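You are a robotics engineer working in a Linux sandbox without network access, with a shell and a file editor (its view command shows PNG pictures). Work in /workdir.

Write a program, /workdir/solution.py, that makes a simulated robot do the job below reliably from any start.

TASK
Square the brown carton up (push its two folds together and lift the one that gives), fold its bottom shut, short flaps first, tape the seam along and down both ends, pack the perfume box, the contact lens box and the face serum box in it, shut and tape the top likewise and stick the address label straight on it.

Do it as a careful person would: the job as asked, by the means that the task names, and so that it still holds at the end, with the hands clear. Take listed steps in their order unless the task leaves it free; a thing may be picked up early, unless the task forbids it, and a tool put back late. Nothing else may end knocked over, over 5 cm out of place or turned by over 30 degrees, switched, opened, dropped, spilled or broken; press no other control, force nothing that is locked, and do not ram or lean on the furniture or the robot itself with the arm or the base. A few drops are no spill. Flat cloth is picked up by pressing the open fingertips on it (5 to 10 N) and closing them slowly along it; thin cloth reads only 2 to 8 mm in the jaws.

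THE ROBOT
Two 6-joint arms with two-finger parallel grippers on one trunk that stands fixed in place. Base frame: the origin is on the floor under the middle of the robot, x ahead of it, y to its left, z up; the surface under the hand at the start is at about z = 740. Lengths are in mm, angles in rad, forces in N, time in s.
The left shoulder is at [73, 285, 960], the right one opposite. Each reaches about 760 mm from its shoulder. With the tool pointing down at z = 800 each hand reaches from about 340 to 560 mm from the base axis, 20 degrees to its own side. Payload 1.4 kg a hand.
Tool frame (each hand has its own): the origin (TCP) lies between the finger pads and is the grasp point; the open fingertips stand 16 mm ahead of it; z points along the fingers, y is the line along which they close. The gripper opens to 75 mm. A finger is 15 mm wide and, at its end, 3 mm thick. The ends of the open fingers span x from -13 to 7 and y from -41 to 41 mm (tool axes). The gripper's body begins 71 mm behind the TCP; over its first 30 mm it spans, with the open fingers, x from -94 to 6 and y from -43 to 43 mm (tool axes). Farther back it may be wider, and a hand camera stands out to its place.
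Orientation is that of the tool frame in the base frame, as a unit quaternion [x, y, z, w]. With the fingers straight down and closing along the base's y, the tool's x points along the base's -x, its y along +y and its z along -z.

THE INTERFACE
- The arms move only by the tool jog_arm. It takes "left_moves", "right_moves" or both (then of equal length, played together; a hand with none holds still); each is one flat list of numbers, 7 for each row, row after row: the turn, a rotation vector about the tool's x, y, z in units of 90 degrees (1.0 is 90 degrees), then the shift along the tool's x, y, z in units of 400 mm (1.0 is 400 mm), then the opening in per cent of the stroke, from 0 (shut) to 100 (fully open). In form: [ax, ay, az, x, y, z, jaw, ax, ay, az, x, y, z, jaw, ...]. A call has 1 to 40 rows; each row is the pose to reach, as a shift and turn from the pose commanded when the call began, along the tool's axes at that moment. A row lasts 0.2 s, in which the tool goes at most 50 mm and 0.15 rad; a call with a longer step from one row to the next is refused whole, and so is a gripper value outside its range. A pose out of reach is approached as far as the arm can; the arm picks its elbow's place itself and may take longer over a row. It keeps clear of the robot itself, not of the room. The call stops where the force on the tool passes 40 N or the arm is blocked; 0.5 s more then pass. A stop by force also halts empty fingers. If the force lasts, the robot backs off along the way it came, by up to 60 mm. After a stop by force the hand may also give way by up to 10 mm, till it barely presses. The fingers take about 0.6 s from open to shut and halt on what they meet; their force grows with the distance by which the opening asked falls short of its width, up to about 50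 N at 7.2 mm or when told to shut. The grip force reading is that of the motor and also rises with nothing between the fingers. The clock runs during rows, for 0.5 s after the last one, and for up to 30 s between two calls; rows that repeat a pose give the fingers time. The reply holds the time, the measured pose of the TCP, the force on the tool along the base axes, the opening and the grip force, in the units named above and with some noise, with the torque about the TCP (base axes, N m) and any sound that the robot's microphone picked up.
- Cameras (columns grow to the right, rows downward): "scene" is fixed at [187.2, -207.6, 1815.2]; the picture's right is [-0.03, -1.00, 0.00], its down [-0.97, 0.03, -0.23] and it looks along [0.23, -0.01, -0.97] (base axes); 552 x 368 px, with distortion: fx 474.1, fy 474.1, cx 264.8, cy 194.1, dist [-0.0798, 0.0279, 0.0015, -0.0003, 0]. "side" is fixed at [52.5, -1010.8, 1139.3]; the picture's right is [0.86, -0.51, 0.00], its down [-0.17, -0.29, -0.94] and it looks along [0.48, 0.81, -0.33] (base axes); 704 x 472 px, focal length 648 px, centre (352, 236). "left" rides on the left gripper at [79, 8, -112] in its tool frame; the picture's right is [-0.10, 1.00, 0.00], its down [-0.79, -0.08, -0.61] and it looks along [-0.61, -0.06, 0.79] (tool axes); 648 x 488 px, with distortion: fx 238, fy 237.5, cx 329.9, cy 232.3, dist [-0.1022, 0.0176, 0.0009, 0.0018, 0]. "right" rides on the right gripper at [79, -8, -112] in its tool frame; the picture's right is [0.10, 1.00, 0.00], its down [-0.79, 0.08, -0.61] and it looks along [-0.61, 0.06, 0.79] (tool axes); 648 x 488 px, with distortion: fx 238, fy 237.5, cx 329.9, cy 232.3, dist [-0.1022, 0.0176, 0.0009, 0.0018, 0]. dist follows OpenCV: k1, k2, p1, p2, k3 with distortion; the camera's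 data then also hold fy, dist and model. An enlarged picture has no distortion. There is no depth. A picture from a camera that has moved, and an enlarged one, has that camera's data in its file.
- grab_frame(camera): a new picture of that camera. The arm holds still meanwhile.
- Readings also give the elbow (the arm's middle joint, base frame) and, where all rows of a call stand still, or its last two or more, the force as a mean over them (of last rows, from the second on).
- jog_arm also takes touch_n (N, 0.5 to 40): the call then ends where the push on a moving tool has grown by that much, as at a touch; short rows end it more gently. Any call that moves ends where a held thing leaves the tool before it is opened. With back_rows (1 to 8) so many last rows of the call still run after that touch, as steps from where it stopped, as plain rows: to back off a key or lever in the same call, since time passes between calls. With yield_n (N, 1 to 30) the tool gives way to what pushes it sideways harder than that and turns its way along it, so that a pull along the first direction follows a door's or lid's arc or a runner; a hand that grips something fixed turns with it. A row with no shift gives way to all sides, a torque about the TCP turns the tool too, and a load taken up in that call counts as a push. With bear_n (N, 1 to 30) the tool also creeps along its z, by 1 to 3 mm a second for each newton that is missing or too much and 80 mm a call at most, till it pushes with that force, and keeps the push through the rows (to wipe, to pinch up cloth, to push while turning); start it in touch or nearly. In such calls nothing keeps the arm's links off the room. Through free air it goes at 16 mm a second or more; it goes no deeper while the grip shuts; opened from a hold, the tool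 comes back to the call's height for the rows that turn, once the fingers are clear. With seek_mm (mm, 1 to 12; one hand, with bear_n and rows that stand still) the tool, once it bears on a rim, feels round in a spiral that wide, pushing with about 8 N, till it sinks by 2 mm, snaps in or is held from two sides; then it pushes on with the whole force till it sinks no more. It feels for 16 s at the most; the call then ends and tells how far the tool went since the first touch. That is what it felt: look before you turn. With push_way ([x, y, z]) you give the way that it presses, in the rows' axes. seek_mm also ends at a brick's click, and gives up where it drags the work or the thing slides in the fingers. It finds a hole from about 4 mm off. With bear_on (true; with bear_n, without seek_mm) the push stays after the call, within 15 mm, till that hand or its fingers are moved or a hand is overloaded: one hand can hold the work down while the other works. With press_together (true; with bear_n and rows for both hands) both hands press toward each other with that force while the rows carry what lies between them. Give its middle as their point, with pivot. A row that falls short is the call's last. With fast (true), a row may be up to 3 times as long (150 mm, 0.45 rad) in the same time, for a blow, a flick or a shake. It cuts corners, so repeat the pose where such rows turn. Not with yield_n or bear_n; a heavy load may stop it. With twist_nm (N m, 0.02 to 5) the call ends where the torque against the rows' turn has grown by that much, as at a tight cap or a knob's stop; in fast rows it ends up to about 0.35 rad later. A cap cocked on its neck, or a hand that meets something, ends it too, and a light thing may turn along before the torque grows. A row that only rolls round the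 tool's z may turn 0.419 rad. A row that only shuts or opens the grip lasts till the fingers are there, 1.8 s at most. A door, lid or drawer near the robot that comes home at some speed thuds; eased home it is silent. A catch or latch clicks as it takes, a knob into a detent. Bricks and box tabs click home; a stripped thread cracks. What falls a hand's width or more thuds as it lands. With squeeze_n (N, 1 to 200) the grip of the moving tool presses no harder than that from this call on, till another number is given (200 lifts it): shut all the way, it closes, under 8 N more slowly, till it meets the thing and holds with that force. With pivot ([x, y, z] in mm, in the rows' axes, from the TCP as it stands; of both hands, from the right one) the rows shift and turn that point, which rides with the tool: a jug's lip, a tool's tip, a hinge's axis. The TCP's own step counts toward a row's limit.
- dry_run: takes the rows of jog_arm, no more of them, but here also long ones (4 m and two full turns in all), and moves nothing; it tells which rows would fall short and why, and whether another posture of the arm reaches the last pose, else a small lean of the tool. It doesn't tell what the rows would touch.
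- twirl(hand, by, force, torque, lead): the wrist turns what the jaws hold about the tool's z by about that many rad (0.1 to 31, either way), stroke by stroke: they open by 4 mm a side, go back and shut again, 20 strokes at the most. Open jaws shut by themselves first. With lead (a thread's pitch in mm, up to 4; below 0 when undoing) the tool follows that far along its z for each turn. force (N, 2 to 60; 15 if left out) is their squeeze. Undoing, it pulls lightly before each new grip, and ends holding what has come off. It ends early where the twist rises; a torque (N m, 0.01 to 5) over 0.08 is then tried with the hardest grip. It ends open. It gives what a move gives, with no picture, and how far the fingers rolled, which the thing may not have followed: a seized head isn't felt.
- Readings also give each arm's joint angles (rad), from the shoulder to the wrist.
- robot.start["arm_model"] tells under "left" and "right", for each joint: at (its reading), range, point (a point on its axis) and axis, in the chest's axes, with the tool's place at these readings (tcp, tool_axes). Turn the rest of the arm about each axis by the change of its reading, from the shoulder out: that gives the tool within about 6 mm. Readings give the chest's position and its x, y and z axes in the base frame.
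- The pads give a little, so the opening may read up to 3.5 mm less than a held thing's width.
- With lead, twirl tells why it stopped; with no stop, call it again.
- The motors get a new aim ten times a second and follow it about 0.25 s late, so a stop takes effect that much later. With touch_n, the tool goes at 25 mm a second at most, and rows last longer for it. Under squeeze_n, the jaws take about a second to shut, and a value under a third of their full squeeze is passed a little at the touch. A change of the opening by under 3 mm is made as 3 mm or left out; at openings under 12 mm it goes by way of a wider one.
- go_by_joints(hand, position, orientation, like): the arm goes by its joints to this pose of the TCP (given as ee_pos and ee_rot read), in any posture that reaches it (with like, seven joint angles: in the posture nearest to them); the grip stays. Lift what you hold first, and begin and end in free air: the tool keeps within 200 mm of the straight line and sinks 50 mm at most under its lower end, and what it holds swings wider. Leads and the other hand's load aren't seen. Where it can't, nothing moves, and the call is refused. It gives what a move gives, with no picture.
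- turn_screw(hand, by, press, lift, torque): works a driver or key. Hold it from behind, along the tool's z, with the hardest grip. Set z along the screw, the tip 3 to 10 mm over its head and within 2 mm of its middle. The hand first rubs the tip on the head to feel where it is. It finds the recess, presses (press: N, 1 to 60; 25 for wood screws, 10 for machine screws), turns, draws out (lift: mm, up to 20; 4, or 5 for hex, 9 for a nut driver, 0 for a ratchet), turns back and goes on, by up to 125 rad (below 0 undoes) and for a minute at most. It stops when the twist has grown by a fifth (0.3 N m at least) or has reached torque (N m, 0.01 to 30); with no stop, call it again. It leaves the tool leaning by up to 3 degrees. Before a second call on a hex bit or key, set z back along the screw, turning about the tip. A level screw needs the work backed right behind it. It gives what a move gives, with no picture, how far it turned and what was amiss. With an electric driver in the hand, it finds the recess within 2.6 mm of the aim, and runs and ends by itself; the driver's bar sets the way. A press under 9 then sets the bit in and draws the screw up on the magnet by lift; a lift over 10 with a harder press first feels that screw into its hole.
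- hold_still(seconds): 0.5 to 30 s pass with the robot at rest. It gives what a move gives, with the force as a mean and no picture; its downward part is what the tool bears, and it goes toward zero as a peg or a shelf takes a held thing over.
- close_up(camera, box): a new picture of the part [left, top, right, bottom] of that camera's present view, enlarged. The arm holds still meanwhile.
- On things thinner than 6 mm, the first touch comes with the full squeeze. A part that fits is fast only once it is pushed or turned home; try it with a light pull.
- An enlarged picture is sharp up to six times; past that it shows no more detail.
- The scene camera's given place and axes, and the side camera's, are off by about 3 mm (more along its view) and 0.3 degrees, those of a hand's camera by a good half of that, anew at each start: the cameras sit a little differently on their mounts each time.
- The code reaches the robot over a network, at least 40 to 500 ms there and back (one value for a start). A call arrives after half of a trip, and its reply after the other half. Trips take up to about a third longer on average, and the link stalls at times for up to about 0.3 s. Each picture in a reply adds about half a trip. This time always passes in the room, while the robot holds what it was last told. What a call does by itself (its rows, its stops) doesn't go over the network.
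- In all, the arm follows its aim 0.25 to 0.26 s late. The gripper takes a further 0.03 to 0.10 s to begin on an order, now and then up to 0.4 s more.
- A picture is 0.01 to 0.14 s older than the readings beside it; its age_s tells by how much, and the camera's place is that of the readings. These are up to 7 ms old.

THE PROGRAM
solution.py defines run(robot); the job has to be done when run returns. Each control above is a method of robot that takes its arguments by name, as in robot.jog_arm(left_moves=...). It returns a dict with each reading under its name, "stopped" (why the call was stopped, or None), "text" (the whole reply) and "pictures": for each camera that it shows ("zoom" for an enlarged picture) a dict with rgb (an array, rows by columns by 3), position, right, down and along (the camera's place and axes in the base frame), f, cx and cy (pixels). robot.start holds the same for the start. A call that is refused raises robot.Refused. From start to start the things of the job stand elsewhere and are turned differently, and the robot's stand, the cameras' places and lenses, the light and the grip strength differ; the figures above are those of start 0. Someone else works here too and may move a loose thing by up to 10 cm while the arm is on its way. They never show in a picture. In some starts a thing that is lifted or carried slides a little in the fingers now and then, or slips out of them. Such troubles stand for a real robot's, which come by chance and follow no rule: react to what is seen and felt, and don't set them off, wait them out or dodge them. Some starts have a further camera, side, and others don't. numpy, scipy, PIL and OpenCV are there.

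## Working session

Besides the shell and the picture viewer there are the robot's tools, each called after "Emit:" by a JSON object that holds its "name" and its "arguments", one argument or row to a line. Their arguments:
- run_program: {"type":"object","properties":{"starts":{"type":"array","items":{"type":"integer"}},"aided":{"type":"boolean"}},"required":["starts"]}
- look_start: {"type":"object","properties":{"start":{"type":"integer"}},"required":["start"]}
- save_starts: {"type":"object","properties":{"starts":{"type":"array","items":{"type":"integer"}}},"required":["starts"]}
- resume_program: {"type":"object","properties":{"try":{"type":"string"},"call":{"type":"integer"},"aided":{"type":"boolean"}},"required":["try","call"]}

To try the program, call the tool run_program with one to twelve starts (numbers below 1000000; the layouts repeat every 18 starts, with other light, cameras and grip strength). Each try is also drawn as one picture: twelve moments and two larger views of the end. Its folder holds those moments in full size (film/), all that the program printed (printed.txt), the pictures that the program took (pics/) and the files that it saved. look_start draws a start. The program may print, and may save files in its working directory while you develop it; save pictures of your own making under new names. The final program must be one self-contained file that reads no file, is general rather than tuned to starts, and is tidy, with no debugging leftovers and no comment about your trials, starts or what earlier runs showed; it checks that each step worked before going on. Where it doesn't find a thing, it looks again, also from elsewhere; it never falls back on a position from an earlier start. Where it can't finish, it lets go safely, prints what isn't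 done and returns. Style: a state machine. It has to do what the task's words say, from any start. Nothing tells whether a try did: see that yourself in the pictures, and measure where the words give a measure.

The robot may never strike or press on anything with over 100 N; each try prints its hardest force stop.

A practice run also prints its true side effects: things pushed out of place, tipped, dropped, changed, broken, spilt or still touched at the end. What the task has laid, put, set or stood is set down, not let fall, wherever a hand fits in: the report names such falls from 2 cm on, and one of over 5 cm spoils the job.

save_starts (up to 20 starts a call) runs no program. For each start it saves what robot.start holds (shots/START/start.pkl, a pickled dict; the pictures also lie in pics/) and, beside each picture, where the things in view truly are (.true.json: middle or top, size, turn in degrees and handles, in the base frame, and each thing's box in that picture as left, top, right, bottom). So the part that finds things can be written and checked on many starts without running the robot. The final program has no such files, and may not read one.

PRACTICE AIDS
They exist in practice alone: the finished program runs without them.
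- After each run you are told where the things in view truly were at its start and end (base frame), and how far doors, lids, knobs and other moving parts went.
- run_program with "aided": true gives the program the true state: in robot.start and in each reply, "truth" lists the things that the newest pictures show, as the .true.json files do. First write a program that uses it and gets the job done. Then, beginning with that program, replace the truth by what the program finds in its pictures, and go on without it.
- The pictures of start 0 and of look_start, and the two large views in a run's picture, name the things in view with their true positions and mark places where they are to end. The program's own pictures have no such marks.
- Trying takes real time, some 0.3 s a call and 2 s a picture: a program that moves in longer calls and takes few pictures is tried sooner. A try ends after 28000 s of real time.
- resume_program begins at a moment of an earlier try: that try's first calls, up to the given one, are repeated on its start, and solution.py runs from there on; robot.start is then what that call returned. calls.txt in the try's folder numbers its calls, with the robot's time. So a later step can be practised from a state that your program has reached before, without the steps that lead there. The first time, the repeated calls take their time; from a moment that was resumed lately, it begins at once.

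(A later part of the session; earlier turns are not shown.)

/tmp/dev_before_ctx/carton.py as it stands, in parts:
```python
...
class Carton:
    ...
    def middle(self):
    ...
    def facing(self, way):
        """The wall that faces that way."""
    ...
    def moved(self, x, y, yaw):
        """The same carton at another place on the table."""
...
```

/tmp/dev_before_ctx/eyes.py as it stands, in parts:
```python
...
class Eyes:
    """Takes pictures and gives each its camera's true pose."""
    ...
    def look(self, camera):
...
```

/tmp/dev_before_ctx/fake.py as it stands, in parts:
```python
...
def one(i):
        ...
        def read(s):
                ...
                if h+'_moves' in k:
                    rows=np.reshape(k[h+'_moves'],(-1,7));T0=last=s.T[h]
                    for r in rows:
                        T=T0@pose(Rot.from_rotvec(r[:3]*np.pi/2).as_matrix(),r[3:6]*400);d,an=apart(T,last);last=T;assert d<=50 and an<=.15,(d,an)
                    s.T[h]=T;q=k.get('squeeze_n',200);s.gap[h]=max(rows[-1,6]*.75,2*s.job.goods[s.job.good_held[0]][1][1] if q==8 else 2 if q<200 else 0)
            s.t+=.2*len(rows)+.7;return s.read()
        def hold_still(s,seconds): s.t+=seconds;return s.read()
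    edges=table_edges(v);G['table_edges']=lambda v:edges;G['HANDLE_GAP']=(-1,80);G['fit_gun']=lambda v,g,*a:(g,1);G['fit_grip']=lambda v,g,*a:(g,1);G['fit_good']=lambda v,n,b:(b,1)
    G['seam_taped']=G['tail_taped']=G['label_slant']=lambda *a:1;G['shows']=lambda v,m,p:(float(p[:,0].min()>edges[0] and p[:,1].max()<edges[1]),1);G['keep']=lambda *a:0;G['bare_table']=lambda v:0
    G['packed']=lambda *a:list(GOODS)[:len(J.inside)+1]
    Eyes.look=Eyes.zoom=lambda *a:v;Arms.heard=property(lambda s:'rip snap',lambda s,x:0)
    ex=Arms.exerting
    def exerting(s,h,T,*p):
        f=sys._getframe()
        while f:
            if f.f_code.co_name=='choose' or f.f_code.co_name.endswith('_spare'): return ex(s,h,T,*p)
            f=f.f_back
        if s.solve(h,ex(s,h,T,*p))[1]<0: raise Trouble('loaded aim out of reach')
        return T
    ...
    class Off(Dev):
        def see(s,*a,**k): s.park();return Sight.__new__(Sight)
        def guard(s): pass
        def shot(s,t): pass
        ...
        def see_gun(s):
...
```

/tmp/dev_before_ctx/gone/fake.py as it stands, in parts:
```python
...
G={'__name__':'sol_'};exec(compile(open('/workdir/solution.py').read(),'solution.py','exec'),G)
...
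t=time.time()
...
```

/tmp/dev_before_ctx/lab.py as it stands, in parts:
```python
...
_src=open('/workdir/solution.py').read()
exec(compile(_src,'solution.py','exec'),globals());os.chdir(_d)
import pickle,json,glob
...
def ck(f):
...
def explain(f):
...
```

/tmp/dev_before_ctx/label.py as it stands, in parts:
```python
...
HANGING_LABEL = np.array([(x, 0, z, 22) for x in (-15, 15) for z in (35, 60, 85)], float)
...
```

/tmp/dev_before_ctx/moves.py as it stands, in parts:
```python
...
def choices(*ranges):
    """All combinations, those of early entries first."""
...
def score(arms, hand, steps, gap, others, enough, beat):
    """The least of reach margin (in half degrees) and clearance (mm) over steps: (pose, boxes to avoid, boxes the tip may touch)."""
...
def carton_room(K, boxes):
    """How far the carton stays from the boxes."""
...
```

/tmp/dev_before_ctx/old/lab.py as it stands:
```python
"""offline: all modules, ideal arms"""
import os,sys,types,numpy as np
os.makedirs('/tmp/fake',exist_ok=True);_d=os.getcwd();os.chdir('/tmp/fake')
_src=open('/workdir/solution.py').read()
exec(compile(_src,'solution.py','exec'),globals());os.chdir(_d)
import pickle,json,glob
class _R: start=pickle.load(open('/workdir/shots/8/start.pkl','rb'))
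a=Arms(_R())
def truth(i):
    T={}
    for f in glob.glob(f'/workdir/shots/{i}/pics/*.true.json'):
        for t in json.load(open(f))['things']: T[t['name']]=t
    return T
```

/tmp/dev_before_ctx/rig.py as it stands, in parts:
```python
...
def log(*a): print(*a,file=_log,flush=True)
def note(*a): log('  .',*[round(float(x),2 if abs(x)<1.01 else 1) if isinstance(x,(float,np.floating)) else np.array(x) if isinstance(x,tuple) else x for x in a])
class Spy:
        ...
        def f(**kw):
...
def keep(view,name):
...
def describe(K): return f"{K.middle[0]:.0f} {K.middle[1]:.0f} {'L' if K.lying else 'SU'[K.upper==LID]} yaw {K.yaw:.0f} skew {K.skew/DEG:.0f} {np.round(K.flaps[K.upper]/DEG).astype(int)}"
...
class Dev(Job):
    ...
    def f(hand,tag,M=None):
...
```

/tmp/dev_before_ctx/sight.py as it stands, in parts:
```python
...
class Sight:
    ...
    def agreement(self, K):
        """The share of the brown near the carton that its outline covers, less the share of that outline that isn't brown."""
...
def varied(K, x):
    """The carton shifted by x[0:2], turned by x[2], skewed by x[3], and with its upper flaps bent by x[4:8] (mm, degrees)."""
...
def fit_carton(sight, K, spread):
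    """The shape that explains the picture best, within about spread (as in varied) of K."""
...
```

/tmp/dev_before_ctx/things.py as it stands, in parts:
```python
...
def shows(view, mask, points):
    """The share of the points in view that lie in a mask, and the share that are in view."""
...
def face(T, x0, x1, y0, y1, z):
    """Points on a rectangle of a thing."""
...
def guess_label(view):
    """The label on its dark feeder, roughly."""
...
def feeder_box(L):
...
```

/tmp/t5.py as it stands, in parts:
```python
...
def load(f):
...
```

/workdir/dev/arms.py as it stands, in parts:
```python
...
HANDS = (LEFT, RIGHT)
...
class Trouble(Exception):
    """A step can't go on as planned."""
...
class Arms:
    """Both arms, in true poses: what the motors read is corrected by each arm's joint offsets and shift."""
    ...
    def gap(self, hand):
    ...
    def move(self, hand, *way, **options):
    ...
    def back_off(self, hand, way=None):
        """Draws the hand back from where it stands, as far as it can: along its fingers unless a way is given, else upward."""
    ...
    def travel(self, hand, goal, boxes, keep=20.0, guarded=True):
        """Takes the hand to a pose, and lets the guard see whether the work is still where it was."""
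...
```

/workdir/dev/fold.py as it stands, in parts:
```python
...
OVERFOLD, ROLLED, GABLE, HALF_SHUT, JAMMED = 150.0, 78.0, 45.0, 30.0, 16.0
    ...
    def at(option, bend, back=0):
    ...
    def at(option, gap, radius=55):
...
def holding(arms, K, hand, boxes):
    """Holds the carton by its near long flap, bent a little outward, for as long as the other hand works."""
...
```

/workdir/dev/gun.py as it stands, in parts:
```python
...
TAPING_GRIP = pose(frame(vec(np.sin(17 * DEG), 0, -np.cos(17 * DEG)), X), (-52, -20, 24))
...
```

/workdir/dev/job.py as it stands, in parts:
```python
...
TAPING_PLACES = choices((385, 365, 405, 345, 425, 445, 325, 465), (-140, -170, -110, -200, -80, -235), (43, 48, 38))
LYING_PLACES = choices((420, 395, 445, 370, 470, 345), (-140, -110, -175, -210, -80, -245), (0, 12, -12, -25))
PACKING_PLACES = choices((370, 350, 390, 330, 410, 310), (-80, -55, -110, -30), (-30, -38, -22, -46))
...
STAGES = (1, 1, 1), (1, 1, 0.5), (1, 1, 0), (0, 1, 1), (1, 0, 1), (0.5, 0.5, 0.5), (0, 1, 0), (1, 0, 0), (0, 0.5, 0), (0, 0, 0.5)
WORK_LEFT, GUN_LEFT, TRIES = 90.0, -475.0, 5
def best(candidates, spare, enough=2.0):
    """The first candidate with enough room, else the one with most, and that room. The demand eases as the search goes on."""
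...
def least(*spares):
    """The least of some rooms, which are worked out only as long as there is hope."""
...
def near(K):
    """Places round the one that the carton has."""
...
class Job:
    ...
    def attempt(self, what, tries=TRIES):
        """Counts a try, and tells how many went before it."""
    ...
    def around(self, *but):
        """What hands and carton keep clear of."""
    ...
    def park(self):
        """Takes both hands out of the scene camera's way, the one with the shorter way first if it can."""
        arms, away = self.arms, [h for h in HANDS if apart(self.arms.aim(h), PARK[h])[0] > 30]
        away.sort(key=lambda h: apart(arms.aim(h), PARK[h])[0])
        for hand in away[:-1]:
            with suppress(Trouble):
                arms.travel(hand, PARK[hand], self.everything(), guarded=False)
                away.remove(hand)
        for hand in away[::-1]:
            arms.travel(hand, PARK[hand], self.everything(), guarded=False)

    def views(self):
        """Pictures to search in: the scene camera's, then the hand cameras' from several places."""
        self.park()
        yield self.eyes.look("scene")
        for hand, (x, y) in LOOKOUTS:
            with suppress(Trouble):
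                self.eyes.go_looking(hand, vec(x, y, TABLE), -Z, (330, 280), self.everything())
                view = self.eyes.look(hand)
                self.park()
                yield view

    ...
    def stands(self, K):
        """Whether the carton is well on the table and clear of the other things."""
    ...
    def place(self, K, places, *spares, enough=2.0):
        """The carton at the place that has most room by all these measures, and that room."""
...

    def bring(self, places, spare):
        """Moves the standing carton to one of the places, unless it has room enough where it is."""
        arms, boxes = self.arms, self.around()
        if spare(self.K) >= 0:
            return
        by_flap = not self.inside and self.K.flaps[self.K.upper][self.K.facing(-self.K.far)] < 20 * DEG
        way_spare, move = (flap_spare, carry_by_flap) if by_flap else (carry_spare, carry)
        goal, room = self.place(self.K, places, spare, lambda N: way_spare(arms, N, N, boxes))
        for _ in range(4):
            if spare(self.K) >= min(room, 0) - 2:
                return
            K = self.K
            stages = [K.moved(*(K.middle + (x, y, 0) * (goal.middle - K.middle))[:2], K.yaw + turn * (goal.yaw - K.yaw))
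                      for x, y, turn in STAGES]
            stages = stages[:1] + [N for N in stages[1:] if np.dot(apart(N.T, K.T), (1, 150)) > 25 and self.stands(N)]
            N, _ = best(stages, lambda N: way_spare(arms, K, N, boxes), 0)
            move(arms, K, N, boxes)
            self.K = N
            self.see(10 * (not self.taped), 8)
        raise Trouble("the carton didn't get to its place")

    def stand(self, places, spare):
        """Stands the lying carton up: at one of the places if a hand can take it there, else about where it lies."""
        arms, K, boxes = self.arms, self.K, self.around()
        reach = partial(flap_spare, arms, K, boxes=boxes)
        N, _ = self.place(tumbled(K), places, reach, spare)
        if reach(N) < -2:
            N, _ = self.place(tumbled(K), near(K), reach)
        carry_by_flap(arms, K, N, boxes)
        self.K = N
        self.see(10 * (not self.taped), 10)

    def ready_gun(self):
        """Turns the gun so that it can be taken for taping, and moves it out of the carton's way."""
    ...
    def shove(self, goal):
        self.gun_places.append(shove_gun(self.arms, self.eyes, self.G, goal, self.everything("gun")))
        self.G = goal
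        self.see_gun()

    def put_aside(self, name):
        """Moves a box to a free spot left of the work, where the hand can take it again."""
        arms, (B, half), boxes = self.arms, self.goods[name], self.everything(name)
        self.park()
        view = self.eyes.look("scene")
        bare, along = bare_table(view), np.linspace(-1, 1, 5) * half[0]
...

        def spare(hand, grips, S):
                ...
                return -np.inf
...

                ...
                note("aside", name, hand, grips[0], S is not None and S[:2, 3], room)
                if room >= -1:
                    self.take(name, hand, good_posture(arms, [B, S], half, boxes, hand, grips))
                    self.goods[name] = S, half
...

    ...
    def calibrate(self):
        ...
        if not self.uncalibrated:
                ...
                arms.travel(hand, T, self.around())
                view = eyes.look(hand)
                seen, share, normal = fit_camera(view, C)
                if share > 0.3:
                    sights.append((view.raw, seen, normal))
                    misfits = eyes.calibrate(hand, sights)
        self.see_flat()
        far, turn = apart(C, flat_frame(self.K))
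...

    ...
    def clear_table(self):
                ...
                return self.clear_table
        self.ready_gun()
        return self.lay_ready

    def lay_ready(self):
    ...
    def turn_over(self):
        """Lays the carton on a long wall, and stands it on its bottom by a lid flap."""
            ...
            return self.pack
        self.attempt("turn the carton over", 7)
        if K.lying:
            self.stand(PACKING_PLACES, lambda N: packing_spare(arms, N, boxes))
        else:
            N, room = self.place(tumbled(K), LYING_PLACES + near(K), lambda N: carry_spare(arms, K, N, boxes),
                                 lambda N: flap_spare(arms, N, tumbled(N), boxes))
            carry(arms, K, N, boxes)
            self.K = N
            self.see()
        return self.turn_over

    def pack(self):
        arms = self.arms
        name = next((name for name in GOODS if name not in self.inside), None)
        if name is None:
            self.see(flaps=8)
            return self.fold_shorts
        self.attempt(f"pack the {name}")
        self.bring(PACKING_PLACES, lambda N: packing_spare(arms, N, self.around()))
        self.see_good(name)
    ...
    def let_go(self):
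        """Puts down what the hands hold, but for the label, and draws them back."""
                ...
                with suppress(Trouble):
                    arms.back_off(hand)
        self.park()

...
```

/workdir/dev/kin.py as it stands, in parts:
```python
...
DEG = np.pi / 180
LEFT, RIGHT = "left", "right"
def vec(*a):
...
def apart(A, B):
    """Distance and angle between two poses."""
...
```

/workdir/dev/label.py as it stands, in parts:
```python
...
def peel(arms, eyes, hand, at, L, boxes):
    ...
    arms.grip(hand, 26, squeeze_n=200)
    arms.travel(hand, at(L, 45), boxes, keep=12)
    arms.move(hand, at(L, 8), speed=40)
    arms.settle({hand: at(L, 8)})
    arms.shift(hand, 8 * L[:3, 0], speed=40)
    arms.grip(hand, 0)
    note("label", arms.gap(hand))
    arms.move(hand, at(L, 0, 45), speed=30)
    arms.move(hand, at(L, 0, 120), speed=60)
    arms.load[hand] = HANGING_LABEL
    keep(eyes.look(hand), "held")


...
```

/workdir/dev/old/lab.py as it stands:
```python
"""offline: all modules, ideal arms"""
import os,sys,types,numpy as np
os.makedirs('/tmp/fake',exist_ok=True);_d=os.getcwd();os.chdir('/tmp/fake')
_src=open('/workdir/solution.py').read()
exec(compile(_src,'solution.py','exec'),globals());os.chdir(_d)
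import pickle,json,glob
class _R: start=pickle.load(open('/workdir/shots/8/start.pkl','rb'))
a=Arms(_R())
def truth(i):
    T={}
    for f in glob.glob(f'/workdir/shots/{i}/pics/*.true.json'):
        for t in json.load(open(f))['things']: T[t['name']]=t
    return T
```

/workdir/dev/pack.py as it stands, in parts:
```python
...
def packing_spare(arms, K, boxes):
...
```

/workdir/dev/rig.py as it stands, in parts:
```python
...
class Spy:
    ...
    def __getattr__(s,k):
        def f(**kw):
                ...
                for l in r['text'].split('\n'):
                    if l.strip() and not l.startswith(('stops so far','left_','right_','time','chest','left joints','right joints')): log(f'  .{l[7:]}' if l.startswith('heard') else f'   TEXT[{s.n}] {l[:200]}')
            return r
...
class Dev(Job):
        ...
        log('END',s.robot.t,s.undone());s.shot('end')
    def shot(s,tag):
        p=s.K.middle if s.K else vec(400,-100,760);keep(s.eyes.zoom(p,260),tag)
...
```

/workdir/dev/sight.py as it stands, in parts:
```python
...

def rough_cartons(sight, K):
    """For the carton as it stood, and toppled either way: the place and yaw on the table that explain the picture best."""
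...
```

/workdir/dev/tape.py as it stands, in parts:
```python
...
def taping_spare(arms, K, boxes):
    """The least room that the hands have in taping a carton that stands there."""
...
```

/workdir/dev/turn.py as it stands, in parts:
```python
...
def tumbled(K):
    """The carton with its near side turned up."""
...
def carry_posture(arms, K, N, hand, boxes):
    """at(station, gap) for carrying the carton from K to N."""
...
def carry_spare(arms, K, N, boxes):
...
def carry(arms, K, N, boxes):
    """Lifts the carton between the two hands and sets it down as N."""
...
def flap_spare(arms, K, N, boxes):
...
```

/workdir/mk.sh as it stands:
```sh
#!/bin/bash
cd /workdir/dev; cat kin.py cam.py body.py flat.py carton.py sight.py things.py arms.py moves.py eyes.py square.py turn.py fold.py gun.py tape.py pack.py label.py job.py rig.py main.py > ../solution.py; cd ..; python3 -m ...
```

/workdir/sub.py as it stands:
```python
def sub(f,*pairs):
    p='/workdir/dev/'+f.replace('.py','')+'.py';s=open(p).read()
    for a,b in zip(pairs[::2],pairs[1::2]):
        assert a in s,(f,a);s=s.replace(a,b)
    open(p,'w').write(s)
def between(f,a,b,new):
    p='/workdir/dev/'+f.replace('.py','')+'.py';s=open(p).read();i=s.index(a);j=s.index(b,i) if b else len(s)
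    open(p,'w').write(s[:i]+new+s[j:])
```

```bash
cd /workdir; cat > /tmp/e.py <<'EOF'
from sub import *
sub('sight','def rough_cartons(','''def unfolded(sight, K):
    """The carton with those of its last folded flaps up again that the picture clearly shows so."""
    flaps = K.flaps[K.upper] / DEG
    shorts = flaps[::2].max() < HALF_SHUT
    for i in (1, 3) if shorts else (0, 2):
        if HALF_SHUT < flaps[i] < 89 and not K.lying:
            bends = np.arange(-8, 50 if shorts else 24, 4) - flaps[i]
            N = max((varied(K, np.r_[np.zeros(4), bend * np.eye(4)[i]]) for bend in bends), key=sight.score)
            K = N if sight.score(N) > sight.score(K) + 700 else K
    return K


def rough_cartons(''')
between('job','        self.park()\n        K = self.K\n        for wide in','    def guard(','''        def fit(M):
            return fit_carton(sight, M, (15, 15, 6, skew, *(flaps * (M.flaps[M.upper] < 80 * DEG) * (not M.lying))))

        self.park()
        K = self.K
        for wide in (False, False, True, False, True):
            sight = self.eyes.sight(K.middle + 30 * Z)
            before, (K, _) = K, max(map(fit, rough_cartons(sight, self.K) if wide else [K]), key=lambda found: found[1])
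            N = unfolded(sight, K)
            K = K if N is K else fit(N)[0]
            note("seen", describe(K), sight.agreement(K))
            if sight.agreement(K) > 0.7 and apart(K.T, before.T)[0] < 40:
                self.K = K
                return sight
        raise Trouble("I can't make out how the carton stands")

''')
between('job','        if K.lying:\n            self.stand(PACKING_PLACES','    def pack(','''        if K.lying:
            self.stand(PACKING_PLACES, lambda N: packing_spare(arms, N, boxes))
            return self.turn_over

        def spare(M, N):
            return least(lambda: carry_spare(arms, M, N, boxes), lambda: flap_spare(arms, N, tumbled(N), boxes))

        N, room = self.place(tumbled(K), LYING_PLACES + near(K), partial(spare, K))
        if room < -1 and tries < 3:
            N, _ = self.place(tumbled(K), LYING_PLACES, lambda N: spare(K.moved(*N.middle[:2], N.yaw), N))
            self.carry_to(K.moved(*N.middle[:2], N.yaw), lambda M: spare(M, N) >= -1)
        else:
            carry(arms, K, N, boxes)
            self.K = N
            self.see()
        return self.turn_over

''')
sub('job','        self.attempt("turn the carton over", 7)','        tries = self.attempt("turn the carton over", 8)')
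between('job','    def bring(self','    def stand(self','''    def carrier(self):
        """How the standing carton is moved, and the room for that: by a flap while it is empty and one is upright."""
        by_flap = not self.inside and self.K.flaps[self.K.upper][self.K.facing(-self.K.far)] < 20 * DEG
        return (carry_by_flap, flap_spare) if by_flap else (carry, carry_spare)

    def bring(self, places, spare):
        """Moves the standing carton to one of the places, unless it has room enough where it is."""
        if spare(self.K) < 0:
            goal, room = self.place(self.K, places, spare, lambda N: self.carrier()[1](self.arms, N, N, self.around()))
            self.carry_to(goal, lambda K: spare(K) >= min(room, 0) - 2)

    def carry_to(self, goal, there):
        """Takes the standing carton toward the goal, in several goes if need be, till it is as good as there."""
        arms, boxes = self.arms, self.around()
        for _ in range(5):
            K, (move, way_spare) = self.K, self.carrier()
            if there(K):
                return
            stages = [K.moved(*(K.middle + (x, y, 0) * (goal.middle - K.middle))[:2], K.yaw + turn * (goal.yaw - K.yaw))
                      for x, y, turn in STAGES]
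            stages = stages[:1] + [N for N in stages[1:] if np.dot(apart(N.T, K.T), (1, 150)) > 25 and self.stands(N)]
            N, _ = best(stages, lambda N: way_spare(arms, K, N, boxes), 0)
            move(arms, K, N, boxes)
            self.K = N
            self.see(10 * (not self.taped), 8)
        raise Trouble("the carton didn't get to its place")

''')
sub('job','''        self.ready_gun()
        self.grip = TAPING_GRIP
''','''        self.see_gun()
        self.ready_gun()
        self.grip = TAPING_GRIP
''',
'''                with suppress(Trouble):
                    arms.back_off(hand)
''','''                arms.back_off(hand)
''')
sub('label','''    arms.travel(hand, at(L, 45), boxes, keep=12)
    arms.move(hand, at(L, 8), speed=40)
''','''    arms.travel(hand, at(L, 45), boxes, keep=12)
    for back in (25, 8):
        arms.move(hand, at(L, back), speed=40)
        seen = guess_label(eyes.look("scene"))
        note("label still", seen is not None and apart(seen, L))
        if seen is not None and apart(seen, L)[0] > 20:
            raise Trouble("the label isn't where it was")
''','''    arms.load[hand] = HANGING_LABEL
    keep(eyes.look(hand), "held")
''','''    view = eyes.look(hand)
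    keep(view, "held"); note("feeder bare", shows(view, view.grey < 0.42, face(L, -10, 44, -22, 22, 0)))
    if shows(view, view.grey < 0.42, face(L, -10, 44, -22, 22, 0))[0] < 0.5 and arms.gap(hand) < 0.15:
        raise Trouble("the label has stayed on its feeder")
    arms.load[hand] = HANGING_LABEL
''')
sub('rig','''    def shot(s,tag):''','''    def let_go(s):
        try: super().let_go()
        except Exception as t: log('!! let_go',t,[f.name for f in traceback.extract_tb(t.__traceback__)][2:],s.robot.n);raise
    def look_anew(s,state):
        try: return super().look_anew(state)
        except Exception as t: log('!! look_anew',t,[f.name for f in traceback.extract_tb(t.__traceback__)][2:],s.robot.n);raise
    def shot(s,tag):''',
"if l.strip() and not l.startswith(('stops so far',","if l.strip() and not l.startswith(('hardest press','stops so far',")
sub('fake',"    Eyes.look=Eyes.zoom=","    G['guess_label']=lambda v:None\n    Eyes.look=Eyes.zoom=","""G['shows']=lambda v,m,p:(float(p[:,0].min()>edges[0] and p[:,1].max()<edges[1]),1)""","""G['shows']=lambda v,m,p:(float(p[0,2]>800 or p[:,0].min()>edges[0] and p[:,1].max()<edges[1]),1)""")
EOF
PYTHONPATH=. python3 /tmp/e.py; ./mk.sh; time OMP_NUM_THREADS=1 python3 dev/fake.py
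```

```text
0 cpu 36 sim 719 place 320 -275 L yaw 0 skew 2 [0 0 0 0] -1.4 | place 320 -275 L yaw 0 skew 2 [0 0 0 0] -1.4 | place 320 -185 S yaw 4 skew 85 [0 0 0 0] -5.6 | place 310 -30 U yaw -30 skew 90 [0 0 0 0] -17.0 | !! need take the carton by a flap -2 ((0, 35, 40, 1),) | !! pack no room to take the carton by a flap ['bring', 'carry_to', 'carry_by_flap', 'need_', 'need'] 348
1 cpu 2 sim 7 aside face serum box left [10  0  1  0] [385. 305.] -1.4 | aside face serum box right [10  0  1  0] [495. 170.] -1.6 | aside face serum box left [10  0  1  9] [385. 305.] -1.4 | aside face serum box right [10  0  1  9] [495. 170.] -1.6 | !! clear_table no room to move the face serum box ['put_aside'] 2
2 cpu 24 sim 1187 
3 cpu 26 sim 1168 
4 cpu 28 sim 1159 
5 cpu 29 sim 1154 
6 cpu 26 sim 1147 aside contact lens box left [10  0  1  0] [330. 215.] -0.8
7 cpu 28 sim 1202 
8 cpu 24 sim 1077 
9 cpu 23 sim 610 place 310 -55 U yaw -22 skew 90 [0 0 0 0] -7.2 | aside face serum box left [10  0  1  0] [440. 170.] -1.2 | aside face serum box left [10  0  1  9] [440. 170.] -1.2 | !! pack no room to move the face serum box ['put_aside'] 295
10 cpu 29 sim 1179 
11 cpu 25 sim 1164 
12 cpu 26 sim 1183 
13 cpu 27 sim 1188 
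14 cpu 27 sim 1212 
15 cpu 32 sim 1217 
16 cpu 26 sim 1158 
17 cpu 29 sim 1216 place 310 -30 U yaw -22 skew 90 [0 0 0 0] -1.9
real	4m7.890s
user	7m42.071s
sys	0m5.959s
```

```bash
cd /workdir; cat > /tmp/e.py <<'EOF'
from sub import *
sub('job','                if room >= -1:\n                    self.take','                if room >= -3:\n                    self.take')
EOF
PYTHONPATH=. python3 /tmp/e.py; ./mk.sh; grep -v "pinch\|  . short\|  . long\|  . fold\|  . carry\|  . good\|gripped\|  . gun \[\|pushed\|touch\|splayed\|  . pin\|  . flat \[" /tmp/fake0/log.txt | cut -c1-120; cat > /tmp/m.py <<'EOF'
exec(open('/workdir/dev/lab.py').read())
for i in (0,9,17,5):
    J=ck(sorted(glob.glob(f'/tmp/fake{i}/pack_*.ck'))[0]);print(i,'L',J.L[:2,3],np.arctan2(J.L[1,0],J.L[0,0])/DEG,'feeder',feeder_box(J.L)[0][:2,3],'edges',J.edges,'K',describe(J.K),{k[0]:v[0][:2,3] for k,v in J.goods.items()})
EOF
python3 /tmp/m.py
```

```text
find_flat n=0 t=0 cpu=1
calibrate n=2 t=7 cpu=1
  . aside contact lens box right [10  0  1  0] [385. 170.] 1.1
clear_table n=17 t=37 cpu=1
  . aside perfume box left [10  0  1  0] [330. 260.] 4
clear_table n=32 t=62 cpu=1
  . gun goal 10.0 [  0. -25.] 6
lay_ready n=46 t=83 cpu=2
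  . place 320 -275 L yaw 0 skew 2 [0 0 0 0] -1.4
  . slid [2.  6.7 3. ] [-2.   6.7  3. ]
lay_ready n=64 t=112 cpu=4
  . place 320 -275 L yaw 0 skew 2 [0 0 0 0] -1.4
  . slid [-0. -0.  3.] [ 0. -0.  3.]
lay_ready n=84 t=145 cpu=6
square n=86 t=153 cpu=7
stand_up n=132 t=229 cpu=7
  . place 320 -185 S yaw 4 skew 85 [0 0 0 0] -5.6
  . place 300 -207 S yaw 0 skew 85 [0 0 0 0] 3.8
  . by flap left [30 45 55  1] 5.8
  . carried [-0. -0. -0.]
  . down [-0. -0. -0.] [0. 0. 0.]
stand_up n=141 t=255 cpu=17
  . place 340 -140 S yaw -8 skew 85 [0 0 0 0] 7
  . by flap left [ 0 35 40  1] 10
  . carried [-0. -0. -0.]
  . down [-0. -0. -0.] [0. 0. 0.]
fold_shorts n=175 t=340 cpu=19
fold_shorts n=195 t=391 cpu=19
fold_longs n=215 t=431 cpu=20
fold_longs n=235 t=472 cpu=20
  . place 385 -170 S yaw 38 skew 90 [45 87 45 87] 6
  . grip [0. 0. 0. 0. 0. 0.]
check_tape n=306 t=610 cpu=21
  . tape 1 1 1
turn_over n=308 t=619 cpu=21
  . place 395 -245 L yaw -25 skew 90 [0 0 0 0] 6
turn_over n=321 t=651 cpu=28
  . place 310 -30 U yaw -30 skew 90 [0 0 0 0] -17.0
  . place 395 -245 U yaw -25 skew 90 [0 0 0 0] 8
  . by flap right [50 25 20  1] 10
  . carried [ 0. -0. -0.]
  . down [ 0. -0.  0.] [0. 0. 0.]
turn_over n=330 t=674 cpu=34
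  . place 330 -110 U yaw -30 skew 90 [0 0 0 0] 1.5
  . by flap left [ 0 45 55  1] 10
  . carried [-0. -0. -0.]
  . down [-0. -0. -0.] [0. 0. 0.]
  . by flap left [ 0 35 40  1] 10
  . carried [-0. -0.  0.]
  . down [-0. -0.  0.] [0. 0. 0.]
!! need take the carton by a flap -2 ((0, 35, 40, 1),)
!! pack no room to take the carton by a flap ['bring', 'carry_to', 'carry_by_flap', 'need_', 'need'] 348
END 718.9 packing the face serum box, packing the contact lens box, packing the perfume box, taping the top, the label, Traceback (most recent call last):
  File "/tmp/m.py", line 3, in <module>
    J=ck(sorted(glob.glob(f'/tmp/fake{i}/pack_*.ck'))[0]);print(i,'L',J.L[:2,3],np.arctan2(J.L[1,0],J.L[0,0])/DEG,'feeder',feeder_box(J.L)[0][:2,3],'edges',J.edges,'K',describe(J.K),{k[0]:v[0][:2,3] for k,v in J.goods.items()})
         ~~~~~~~~~~~~~~~~~~~~~~~~~~~~~~~~~~~~~~~~~~~~^^^
IndexError: list index out of range
```

```bash
cd /workdir; cat > /tmp/m.py <<'EOF'
exec(open('/workdir/dev/lab.py').read())
for i in (9,17,5,0):
    J=ck(sorted(glob.glob(f'/tmp/fake{i}/turn_over_*.ck'))[-1]);print(i,'L',J.L[:2,3],round(np.arctan2(J.L[1,0],J.L[0,0])/DEG),'feeder',feeder_box(J.L)[0][:2,3],'edges',J.edges,'K',describe(J.K),{k[0]:v[0][:2,3] for k,v in J.goods.items()})
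K=J.K;boxes=J.around();goal=K.moved(330,-110,-30)
for x,y,t in STAGES+((1.3,0,1),(1.3,.5,1),(1,.5,1),(1.6,0,1),(1.6,.5,1)):
    N=K.moved(*(K.middle + (x, y, 0) * (goal.middle - K.middle))[:2], K.yaw + t * (goal.yaw - K.yaw))
    print(x,y,t,describe(N)[:22],J.stands(N),round(carton_room(N,boxes)),round(flap_spare(J.arms,K,N,boxes)),round(flap_spare(J.arms,N,goal,boxes)))
EOF
python3 /tmp/m.py
```

```text
9 L [508. -18.] 7 feeder [540.8 -14. ] edges [216. 364.] K 395 -210 U yaw 0 skew 90 [0 0 0 0] {'f': array([498., 141.]), 'c': array([308., 148.]), 'p': array([330., 260.])}
17 L [533. -17.] -18 feeder [564.4 -27.2] edges [220. 312.] K 310 -30 U yaw -22 skew 90 [0 0 0 0] {'f': array([330., 215.]), 'c': array([344., 150.]), 'p': array([440., 170.])}
5 L [508.  10.] 0 feeder [541.  10.] edges [196. 364.] K 310 -110 U yaw -30 skew 90 [0 0 0 0] {'f': array([328., 189.]), 'c': array([523., 156.]), 'p': array([330., 305.])}
0 L [507. -85.] 19 feeder [538.2 -74.3] edges [156.  334.4] K 395 -245 U yaw -25 skew 90 [0 0 0 0] {'f': array([253., 154.]), 'c': array([385., 170.]), 'p': array([330., 260.])}
1 1 1 330 -110 U yaw -30 ske True 13 -6 8
1 1 0.5 330 -110 U yaw -27 ske True 18 -6 8
1 1 0 330 -110 U yaw -25 ske True 19 -6 8
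0 1 1 395 -110 U yaw -30 ske False -36 -46 -41
1 0 1 330 -245 U yaw -30 ske True 49 8 -4
0.5 0.5 0.5 362 -178 U yaw -27 ske False -2 -6 -6
0 1 0 395 -110 U yaw -25 ske False -26 -44 -31
1 0 0 330 -245 U yaw -25 ske True 54 8 -3
0 0.5 0 395 -178 U yaw -25 ske False -21 -29 -26
0 0 0.5 395 -245 U yaw -27 ske True 25 8 -6
1.3 0 1 310 -245 U yaw -30 ske True 30 8 -1
1.3 0.5 1 310 -178 U yaw -30 ske True 30 8 1
1 0.5 1 330 -178 U yaw -30 ske True 16 5 -4
1.6 0 1 291 -245 U yaw -30 ske True 10 6 2
1.6 0.5 1 291 -178 U yaw -30 ske True 10 6 3
```

```bash
cd /workdir; cat > /tmp/e.py <<'EOF'
from sub import *
between('job','            stages = [K.moved(','            move(arms, K, N, boxes)','''            (x, y, _), (dx, dy, _), turn = goal.middle, K.middle - goal.middle, K.yaw - goal.yaw
            stages = choices(x + vec(0, -20, dx / 2, -40, dx), y + vec(0, dy / 2, dy), goal.yaw + vec(0, turn / 2, turn))
            stages = [goal] + [N for N in (K.moved(*stage) for stage in stages[1:])
                               if np.dot(apart(N.T, K.T), (1, 150)) > 25 and self.stands(N)]
            N, _ = best(stages, lambda N: least(lambda: way_spare(arms, K, N, boxes),
                                                lambda: max(way_spare(arms, N, goal, boxes), -3) + 1), 0)
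''')
between('job','# Shares of the way','WORK_LEFT, GUN_LEFT','')
EOF
PYTHONPATH=. python3 /tmp/e.py; ./mk.sh; OMP_NUM_THREADS=1 python3 dev/fake.py 0 1 9 17 5; cat > /tmp/m.py <<'EOF'
exec(open('/workdir/dev/lab.py').read())
import re
for s,pat in ((38,'turn_over'),(45,'tape')):
    f=sorted(glob.glob(f'runs/083_start{s}/{pat}_*.ck'),key=lambda f:int(re.findall(r'_(\d+).ck',f)[0]))[0]
    J=ck(f);print(f,describe(J.K))
    def fk(arms,K,N,boxes,name=''):
        sp=carry_spare(arms,K,N,boxes);print('  carry',describe(K)[:22],'->',describe(N)[:22],round(sp))
    carry=fk;J.see=lambda *a,**k:0;note=lambda *a:print('  ',*a)
    if s==38:
        for i in range(2):
            if not J.K.lying: J.turn_over()
    else: J.bring(TAPING_PLACES, lambda N: taping_spare(J.arms, N, J.around("gun")))
EOF
python3 /tmp/m.py
```

```text
0 cpu 45 sim 1349 place 320 -275 L yaw 0 skew 2 [0 0 0 0] -1.4 | place 320 -275 L yaw 0 skew 2 [0 0 0 0] -1.4 | place 320 -185 S yaw 4 skew 85 [0 0 0 0] -5.6 | place 310 -30 U yaw -30 skew 90 [0 0 0 0] -17.0
1 cpu 33 sim 1215 aside face serum box left [10  0  1  0] [385. 305.] -1.4 | aside face serum box left [10  0  1  0] [385. 305.] -1.8
9 cpu 30 sim 1238 place 310 -55 U yaw -22 skew 90 [0 0 0 0] -7.2 | aside face serum box left [10  0  1  0] [440. 170.] -1.2
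17 cpu 31 sim 1216 place 310 -30 U yaw -22 skew 90 [0 0 0 0] -1.9
5 cpu 30 sim 1154 
runs/083_start38/turn_over_430.ck 391 -139 S yaw 51 skew 90 [90 90 90 90]
   place 420 -140 L yaw -0 skew 90 [0 0 0 0] -10.419270372874914
   place 420 -140 L yaw -0 skew 90 [0 0 0 0] 6
  carry 391 -139 S yaw 51 skew -> 420 -140 S yaw 0 skew  -16
   place 420 -140 L yaw 0 skew 90 [0 0 0 0] 6
  carry 420 -140 S yaw 0 skew  -> 420 -140 L yaw 0 skew  6Traceback (most recent call last):
  File "/tmp/m.py", line 4, in <module>
    f=sorted(glob.glob(f'runs/083_start{s}/{pat}_*.ck'),key=lambda f:int(re.findall(r'_(\d+).ck',f)[0]))[0]
      ~~~~~~~~~~~~~~~~~~~~~~~~~~~~~~~~~~~~~~~~~~~~~~~~~~~~~~~~~~~~~~~~~~~~~~~~~~~~~~~~~~~~~~~~~~~~~~~~~~^^^
IndexError: list index out of range
```

```bash
cd /workdir; ls runs/083_start45/*.ck | tail -4; cat > /tmp/m.py <<'EOF'
exec(open('/workdir/dev/lab.py').read())
J=ck('runs/083_start38/turn_over_430.ck');K=J.K;boxes=J.around()
print(J.arms.fix[RIGHT][:6]/DEG,J.arms.fix[RIGHT][6:])
for h in HANDS: explain(lambda:carry_posture(J.arms,K,K,h,boxes))
for yaw in (38,43,48,53,58):
    print(yaw,[[round(carry_posture(J.arms,K.moved(x,y,yaw),K.moved(x,y,yaw),RIGHT,[]).spare) for x in (345,365,385,405,425)] for y in (-110,-140,-170,-200)])
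EOF
python3 /tmp/m.py; grep "place\|seen" runs/083_start38/log.txt | tail -12
```

```text
runs/083_start45/stand_up_189.ck
runs/083_start45/turn_over_428.ck
runs/083_start45/turn_over_444.ck
runs/083_start45/turn_over_455.ck
[-0.8  0.1 -0.5  2.  -0.6  1.4] [-0.6  3.3 -0.4]
left ((42, 0),) 8
  0 reach 22 j5 avoid 22(box10,ball17) touch 175(box0,ball0) own 87 
  1 reach 22 j5 avoid 22(box10,ball17) touch 175(box0,ball0) own 87 
  2 reach 24 j5 avoid 191(box1,ball45) touch 17(box3,ball9) own 99 
  3 reach 24 j5 avoid 204(box6,ball16) touch 17(box3,ball9) own 113 
  4 reach 24 j5 avoid 191(box1,ball45) touch 17(box3,ball9) own 99 
  5 reach 20 j5 avoid - touch 218(box0,ball0) own 140 
  6 reach 20 j5 avoid - touch 218(box0,ball0) own 140 
right ((36, 45),) -14.1
  0 reach -7 j3 avoid 23(box8,ball0) touch 179(box0,ball9) own 147 
  1 reach -7 j3 avoid 23(box8,ball0) touch 179(box0,ball9) own 147 
  2 reach 9 j3 avoid 47(box0,ball57) touch 24(box5,ball0) own 146 
  3 reach -0 j3 avoid 47(box0,ball57) touch 24(box5,ball0) own 142 
  4 reach 9 j3 avoid 47(box0,ball57) touch 24(box5,ball0) own 146 
  5 reach -14 j3 avoid - touch 202(box0,ball10) own 127 
  6 reach -14 j3 avoid - touch 202(box0,ball10) own 127 
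38 [[8, 8, 8, 8, 8], [8, 8, 8, 8, 8], [8, 8, 8, 7, -1], [8, 8, 4, -3, -13]]
43 [[8, 8, 8, 8, 4], [8, 8, 8, 2, -9], [8, 8, 2, -7, -41], [4, -1, -8, -18, -48]]
48 [[8, 8, 5, -6, -48], [8, 5, -3, -15, -51], [3, -3, -12, -29, -57], [-6, -12, -22, -46, -63]]
53 [[8, 0, -11, -47, -65], [1, -8, -19, -50, -68], [-7, -16, -28, -55, -72], [-16, -25, -44, -61, -78]]
58 [[-4, -15, -46, -63, -82], [-11, -22, -48, -66, -84], [-19, -30, -54, -69, -87], [-27, -39, -64, -74, -92]]
  . place 420 -140 L yaw 0 skew 90 [0 0 0 0] -9.4
  . seen 391 -139 S yaw 50 skew 90 [90 90 90 90] 0.88
  . place 420 -140 L yaw 0 skew 90 [0 0 0 0] -9.4
  . seen 391 -139 S yaw 50 skew 90 [90 90 90 90] 0.88
  . place 420 -140 L yaw 0 skew 90 [0 0 0 0] -9.4
  . seen 391 -139 S yaw 50 skew 90 [90 90 90 90] 0.88
  . place 420 -140 L yaw -0 skew 90 [90 90 90 90] -9.4
  . seen 391 -139 S yaw 50 skew 90 [90 90 90 90] 0.88
  . place 420 -140 L yaw 0 skew 90 [0 0 0 0] -9.4
  . seen 391 -139 S yaw 50 skew 90 [90 90 90 90] 0.88
  . place 420 -140 L yaw 0 skew 90 [0 0 0 0] -9.4
  . seen 391 -139 S yaw 50 skew 90 [90 90 90 90] 0.88
```

```bash
cd /workdir; cat > /tmp/m.py <<'EOF'
exec(open('/workdir/dev/lab.py').read().replace("exec(compile(_src","_src=_src.replace('choices((42, 48, 36, 55, 62), (15, 0, 30, 45, -15)), steps, 0, 8)','OPT, steps, 0, 8)');exec(compile(_src"))
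J=ck('runs/083_start38/turn_over_430.ck');K=J.K;boxes=J.around()
for OPT in (choices((42, 48, 36, 55, 62), (15, 0, 30, 45, -15)),choices((42, 48, 36, 55, 62,30,24), (15, 0, 30, 45, -15,60,72))):
  for yaw in (43,48,53,58):
    print(yaw,[[(lambda M:round(carry_posture(J.arms,M,tumbled(M).moved(400,-140,10),RIGHT,[]).spare))(K.moved(x,y,yaw)) for x in (365,385,405,425)] for y in (-110,-140,-170)])
  explain(lambda:carry_posture(J.arms,K,tumbled(K).moved(400,-140,10),RIGHT,boxes))
EOF
python3 /tmp/m.py; for s in 38 41 43 45 46 53; do grep "place.*yaw [34][0-9] \|seen.*yaw [345][0-9] " runs/083_start$s/log.txt | cut -c5-32 | uniq | head -8 | tr '\n' '|'; echo; done
```

```text
43 [[8, 8, 8, 8], [8, 8, 7, -2], [8, 5, -2, -12]]
48 [[8, 8, 1, -12], [8, 1, -8, -21], [-1, -8, -17, -33]]
53 [[4, -5, -17, -46], [-4, -13, -26, -51], [-12, -22, -37, -56]]
58 [[-10, -22, -52, -58], [-17, -30, -57, -61], [-25, -39, -61, -66]]
right ((36, 45),) -8.4
  0 reach 15 j3 avoid 23(box8,ball0) touch 145(box0,ball9) own 150 
  1 reach 103 j2 avoid 23(box8,ball0) touch 140(box0,ball9) own 148 
  2 reach 27 j3 avoid 72(box0,ball57) touch 13(box1,ball1) own 147 
  3 reach 56 j3 avoid 160(box0,ball57) touch 14(box1,ball0) own 127 
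  4 reach 97 j2 avoid 141(box4,ball43) touch 14(box1,ball0) own 145 
  5 reach -8 j3 avoid - touch 203(box0,ball10) own 120 
  6 reach 79 j2 avoid - touch 201(box0,ball10) own 86 
43 [[8, 8, 8, 8], [8, 8, 8, 8], [8, 8, 8, 8]]
48 [[8, 8, 8, 8], [8, 8, 8, 8], [8, 8, 8, 8]]
53 [[8, 8, 8, 8], [8, 8, 8, 8], [8, 8, 8, 8]]
58 [[8, 8, 8, 8], [8, 8, 8, 8], [8, 8, 8, 8]]
right ((42, 60),) 8
  0 reach 51 j3 avoid 23(box8,ball0) touch 141(box0,ball10) own 157 
  1 reach 72 j2 avoid 23(box8,ball0) touch 136(box0,ball10) own 135 
  2 reach 60 j3 avoid 104(box0,ball57) touch 12(box1,ball1) own 155 
  3 reach 90 j4 avoid 175(box4,ball43) touch 13(box1,ball1) own 133 
  4 reach 66 j2 avoid 142(box4,ball43) touch 12(box1,ball1) own 131 
  5 reach 29 j3 avoid - touch 195(box0,ball27) own 127 
  6 reach 53 j2 avoid - touch 189(box0,ball9) own 83 
place 385 -140 S yaw 43 skew|seen 386 -144 S yaw 43 skew |seen 391 -139 S yaw 51 skew |seen 391 -139 S yaw 50 skew |
place 385 -140 S yaw 43 skew|seen 385 -138 S yaw 42 skew |seen 384 -131 S yaw 45 skew |place 425 -140 U yaw 38 skew|seen 423 -141 U yaw 39 skew |seen 421 -139 U yaw 39 skew |
place 365 -140 S yaw 38 skew|seen 363 -140 S yaw 38 skew |seen 360 -131 S yaw 40 skew |place 365 -80 U yaw 38 skew |seen 365 -83 U yaw 39 skew 9|seen 365 -81 U yaw 38 skew 9|seen 364 -84 U yaw 37 skew 9|
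place 365 -140 S yaw 38 skew|seen 363 -139 S yaw 38 skew |seen 361 -133 S yaw 42 skew |
place 365 -140 S yaw 38 skew|seen 364 -141 S yaw 39 skew |seen 358 -135 S yaw 41 skew |place 365 -140 U yaw 38 skew|seen 362 -141 U yaw 40 skew |seen 361 -139 U yaw 40 skew |seen 361 -143 U yaw 40 skew |
place 385 -140 S yaw 43 skew|seen 384 -141 S yaw 44 skew |seen 382 -138 S yaw 45 skew |place 405 -170 U yaw 48 skew|seen 402 -171 U yaw 47 skew |seen 403 -171 U yaw 47 skew |seen 402 -173 U yaw 47 skew |
```

```bash
cd /workdir; sed -i 's/(15, 0, 30, 45, -15)), steps, 0, 8)/(15, 0, 30, 45, -15, 60)), steps, 0, 8)/' dev/turn.py; ./mk.sh
OMP_NUM_THREADS=1 python3 dev/fake.py 2 12; cat dev/main.py
```

```text
2 cpu 25 sim 1187 
12 cpu 28 sim 1183 
def run(robot): Dev(robot).run()
```

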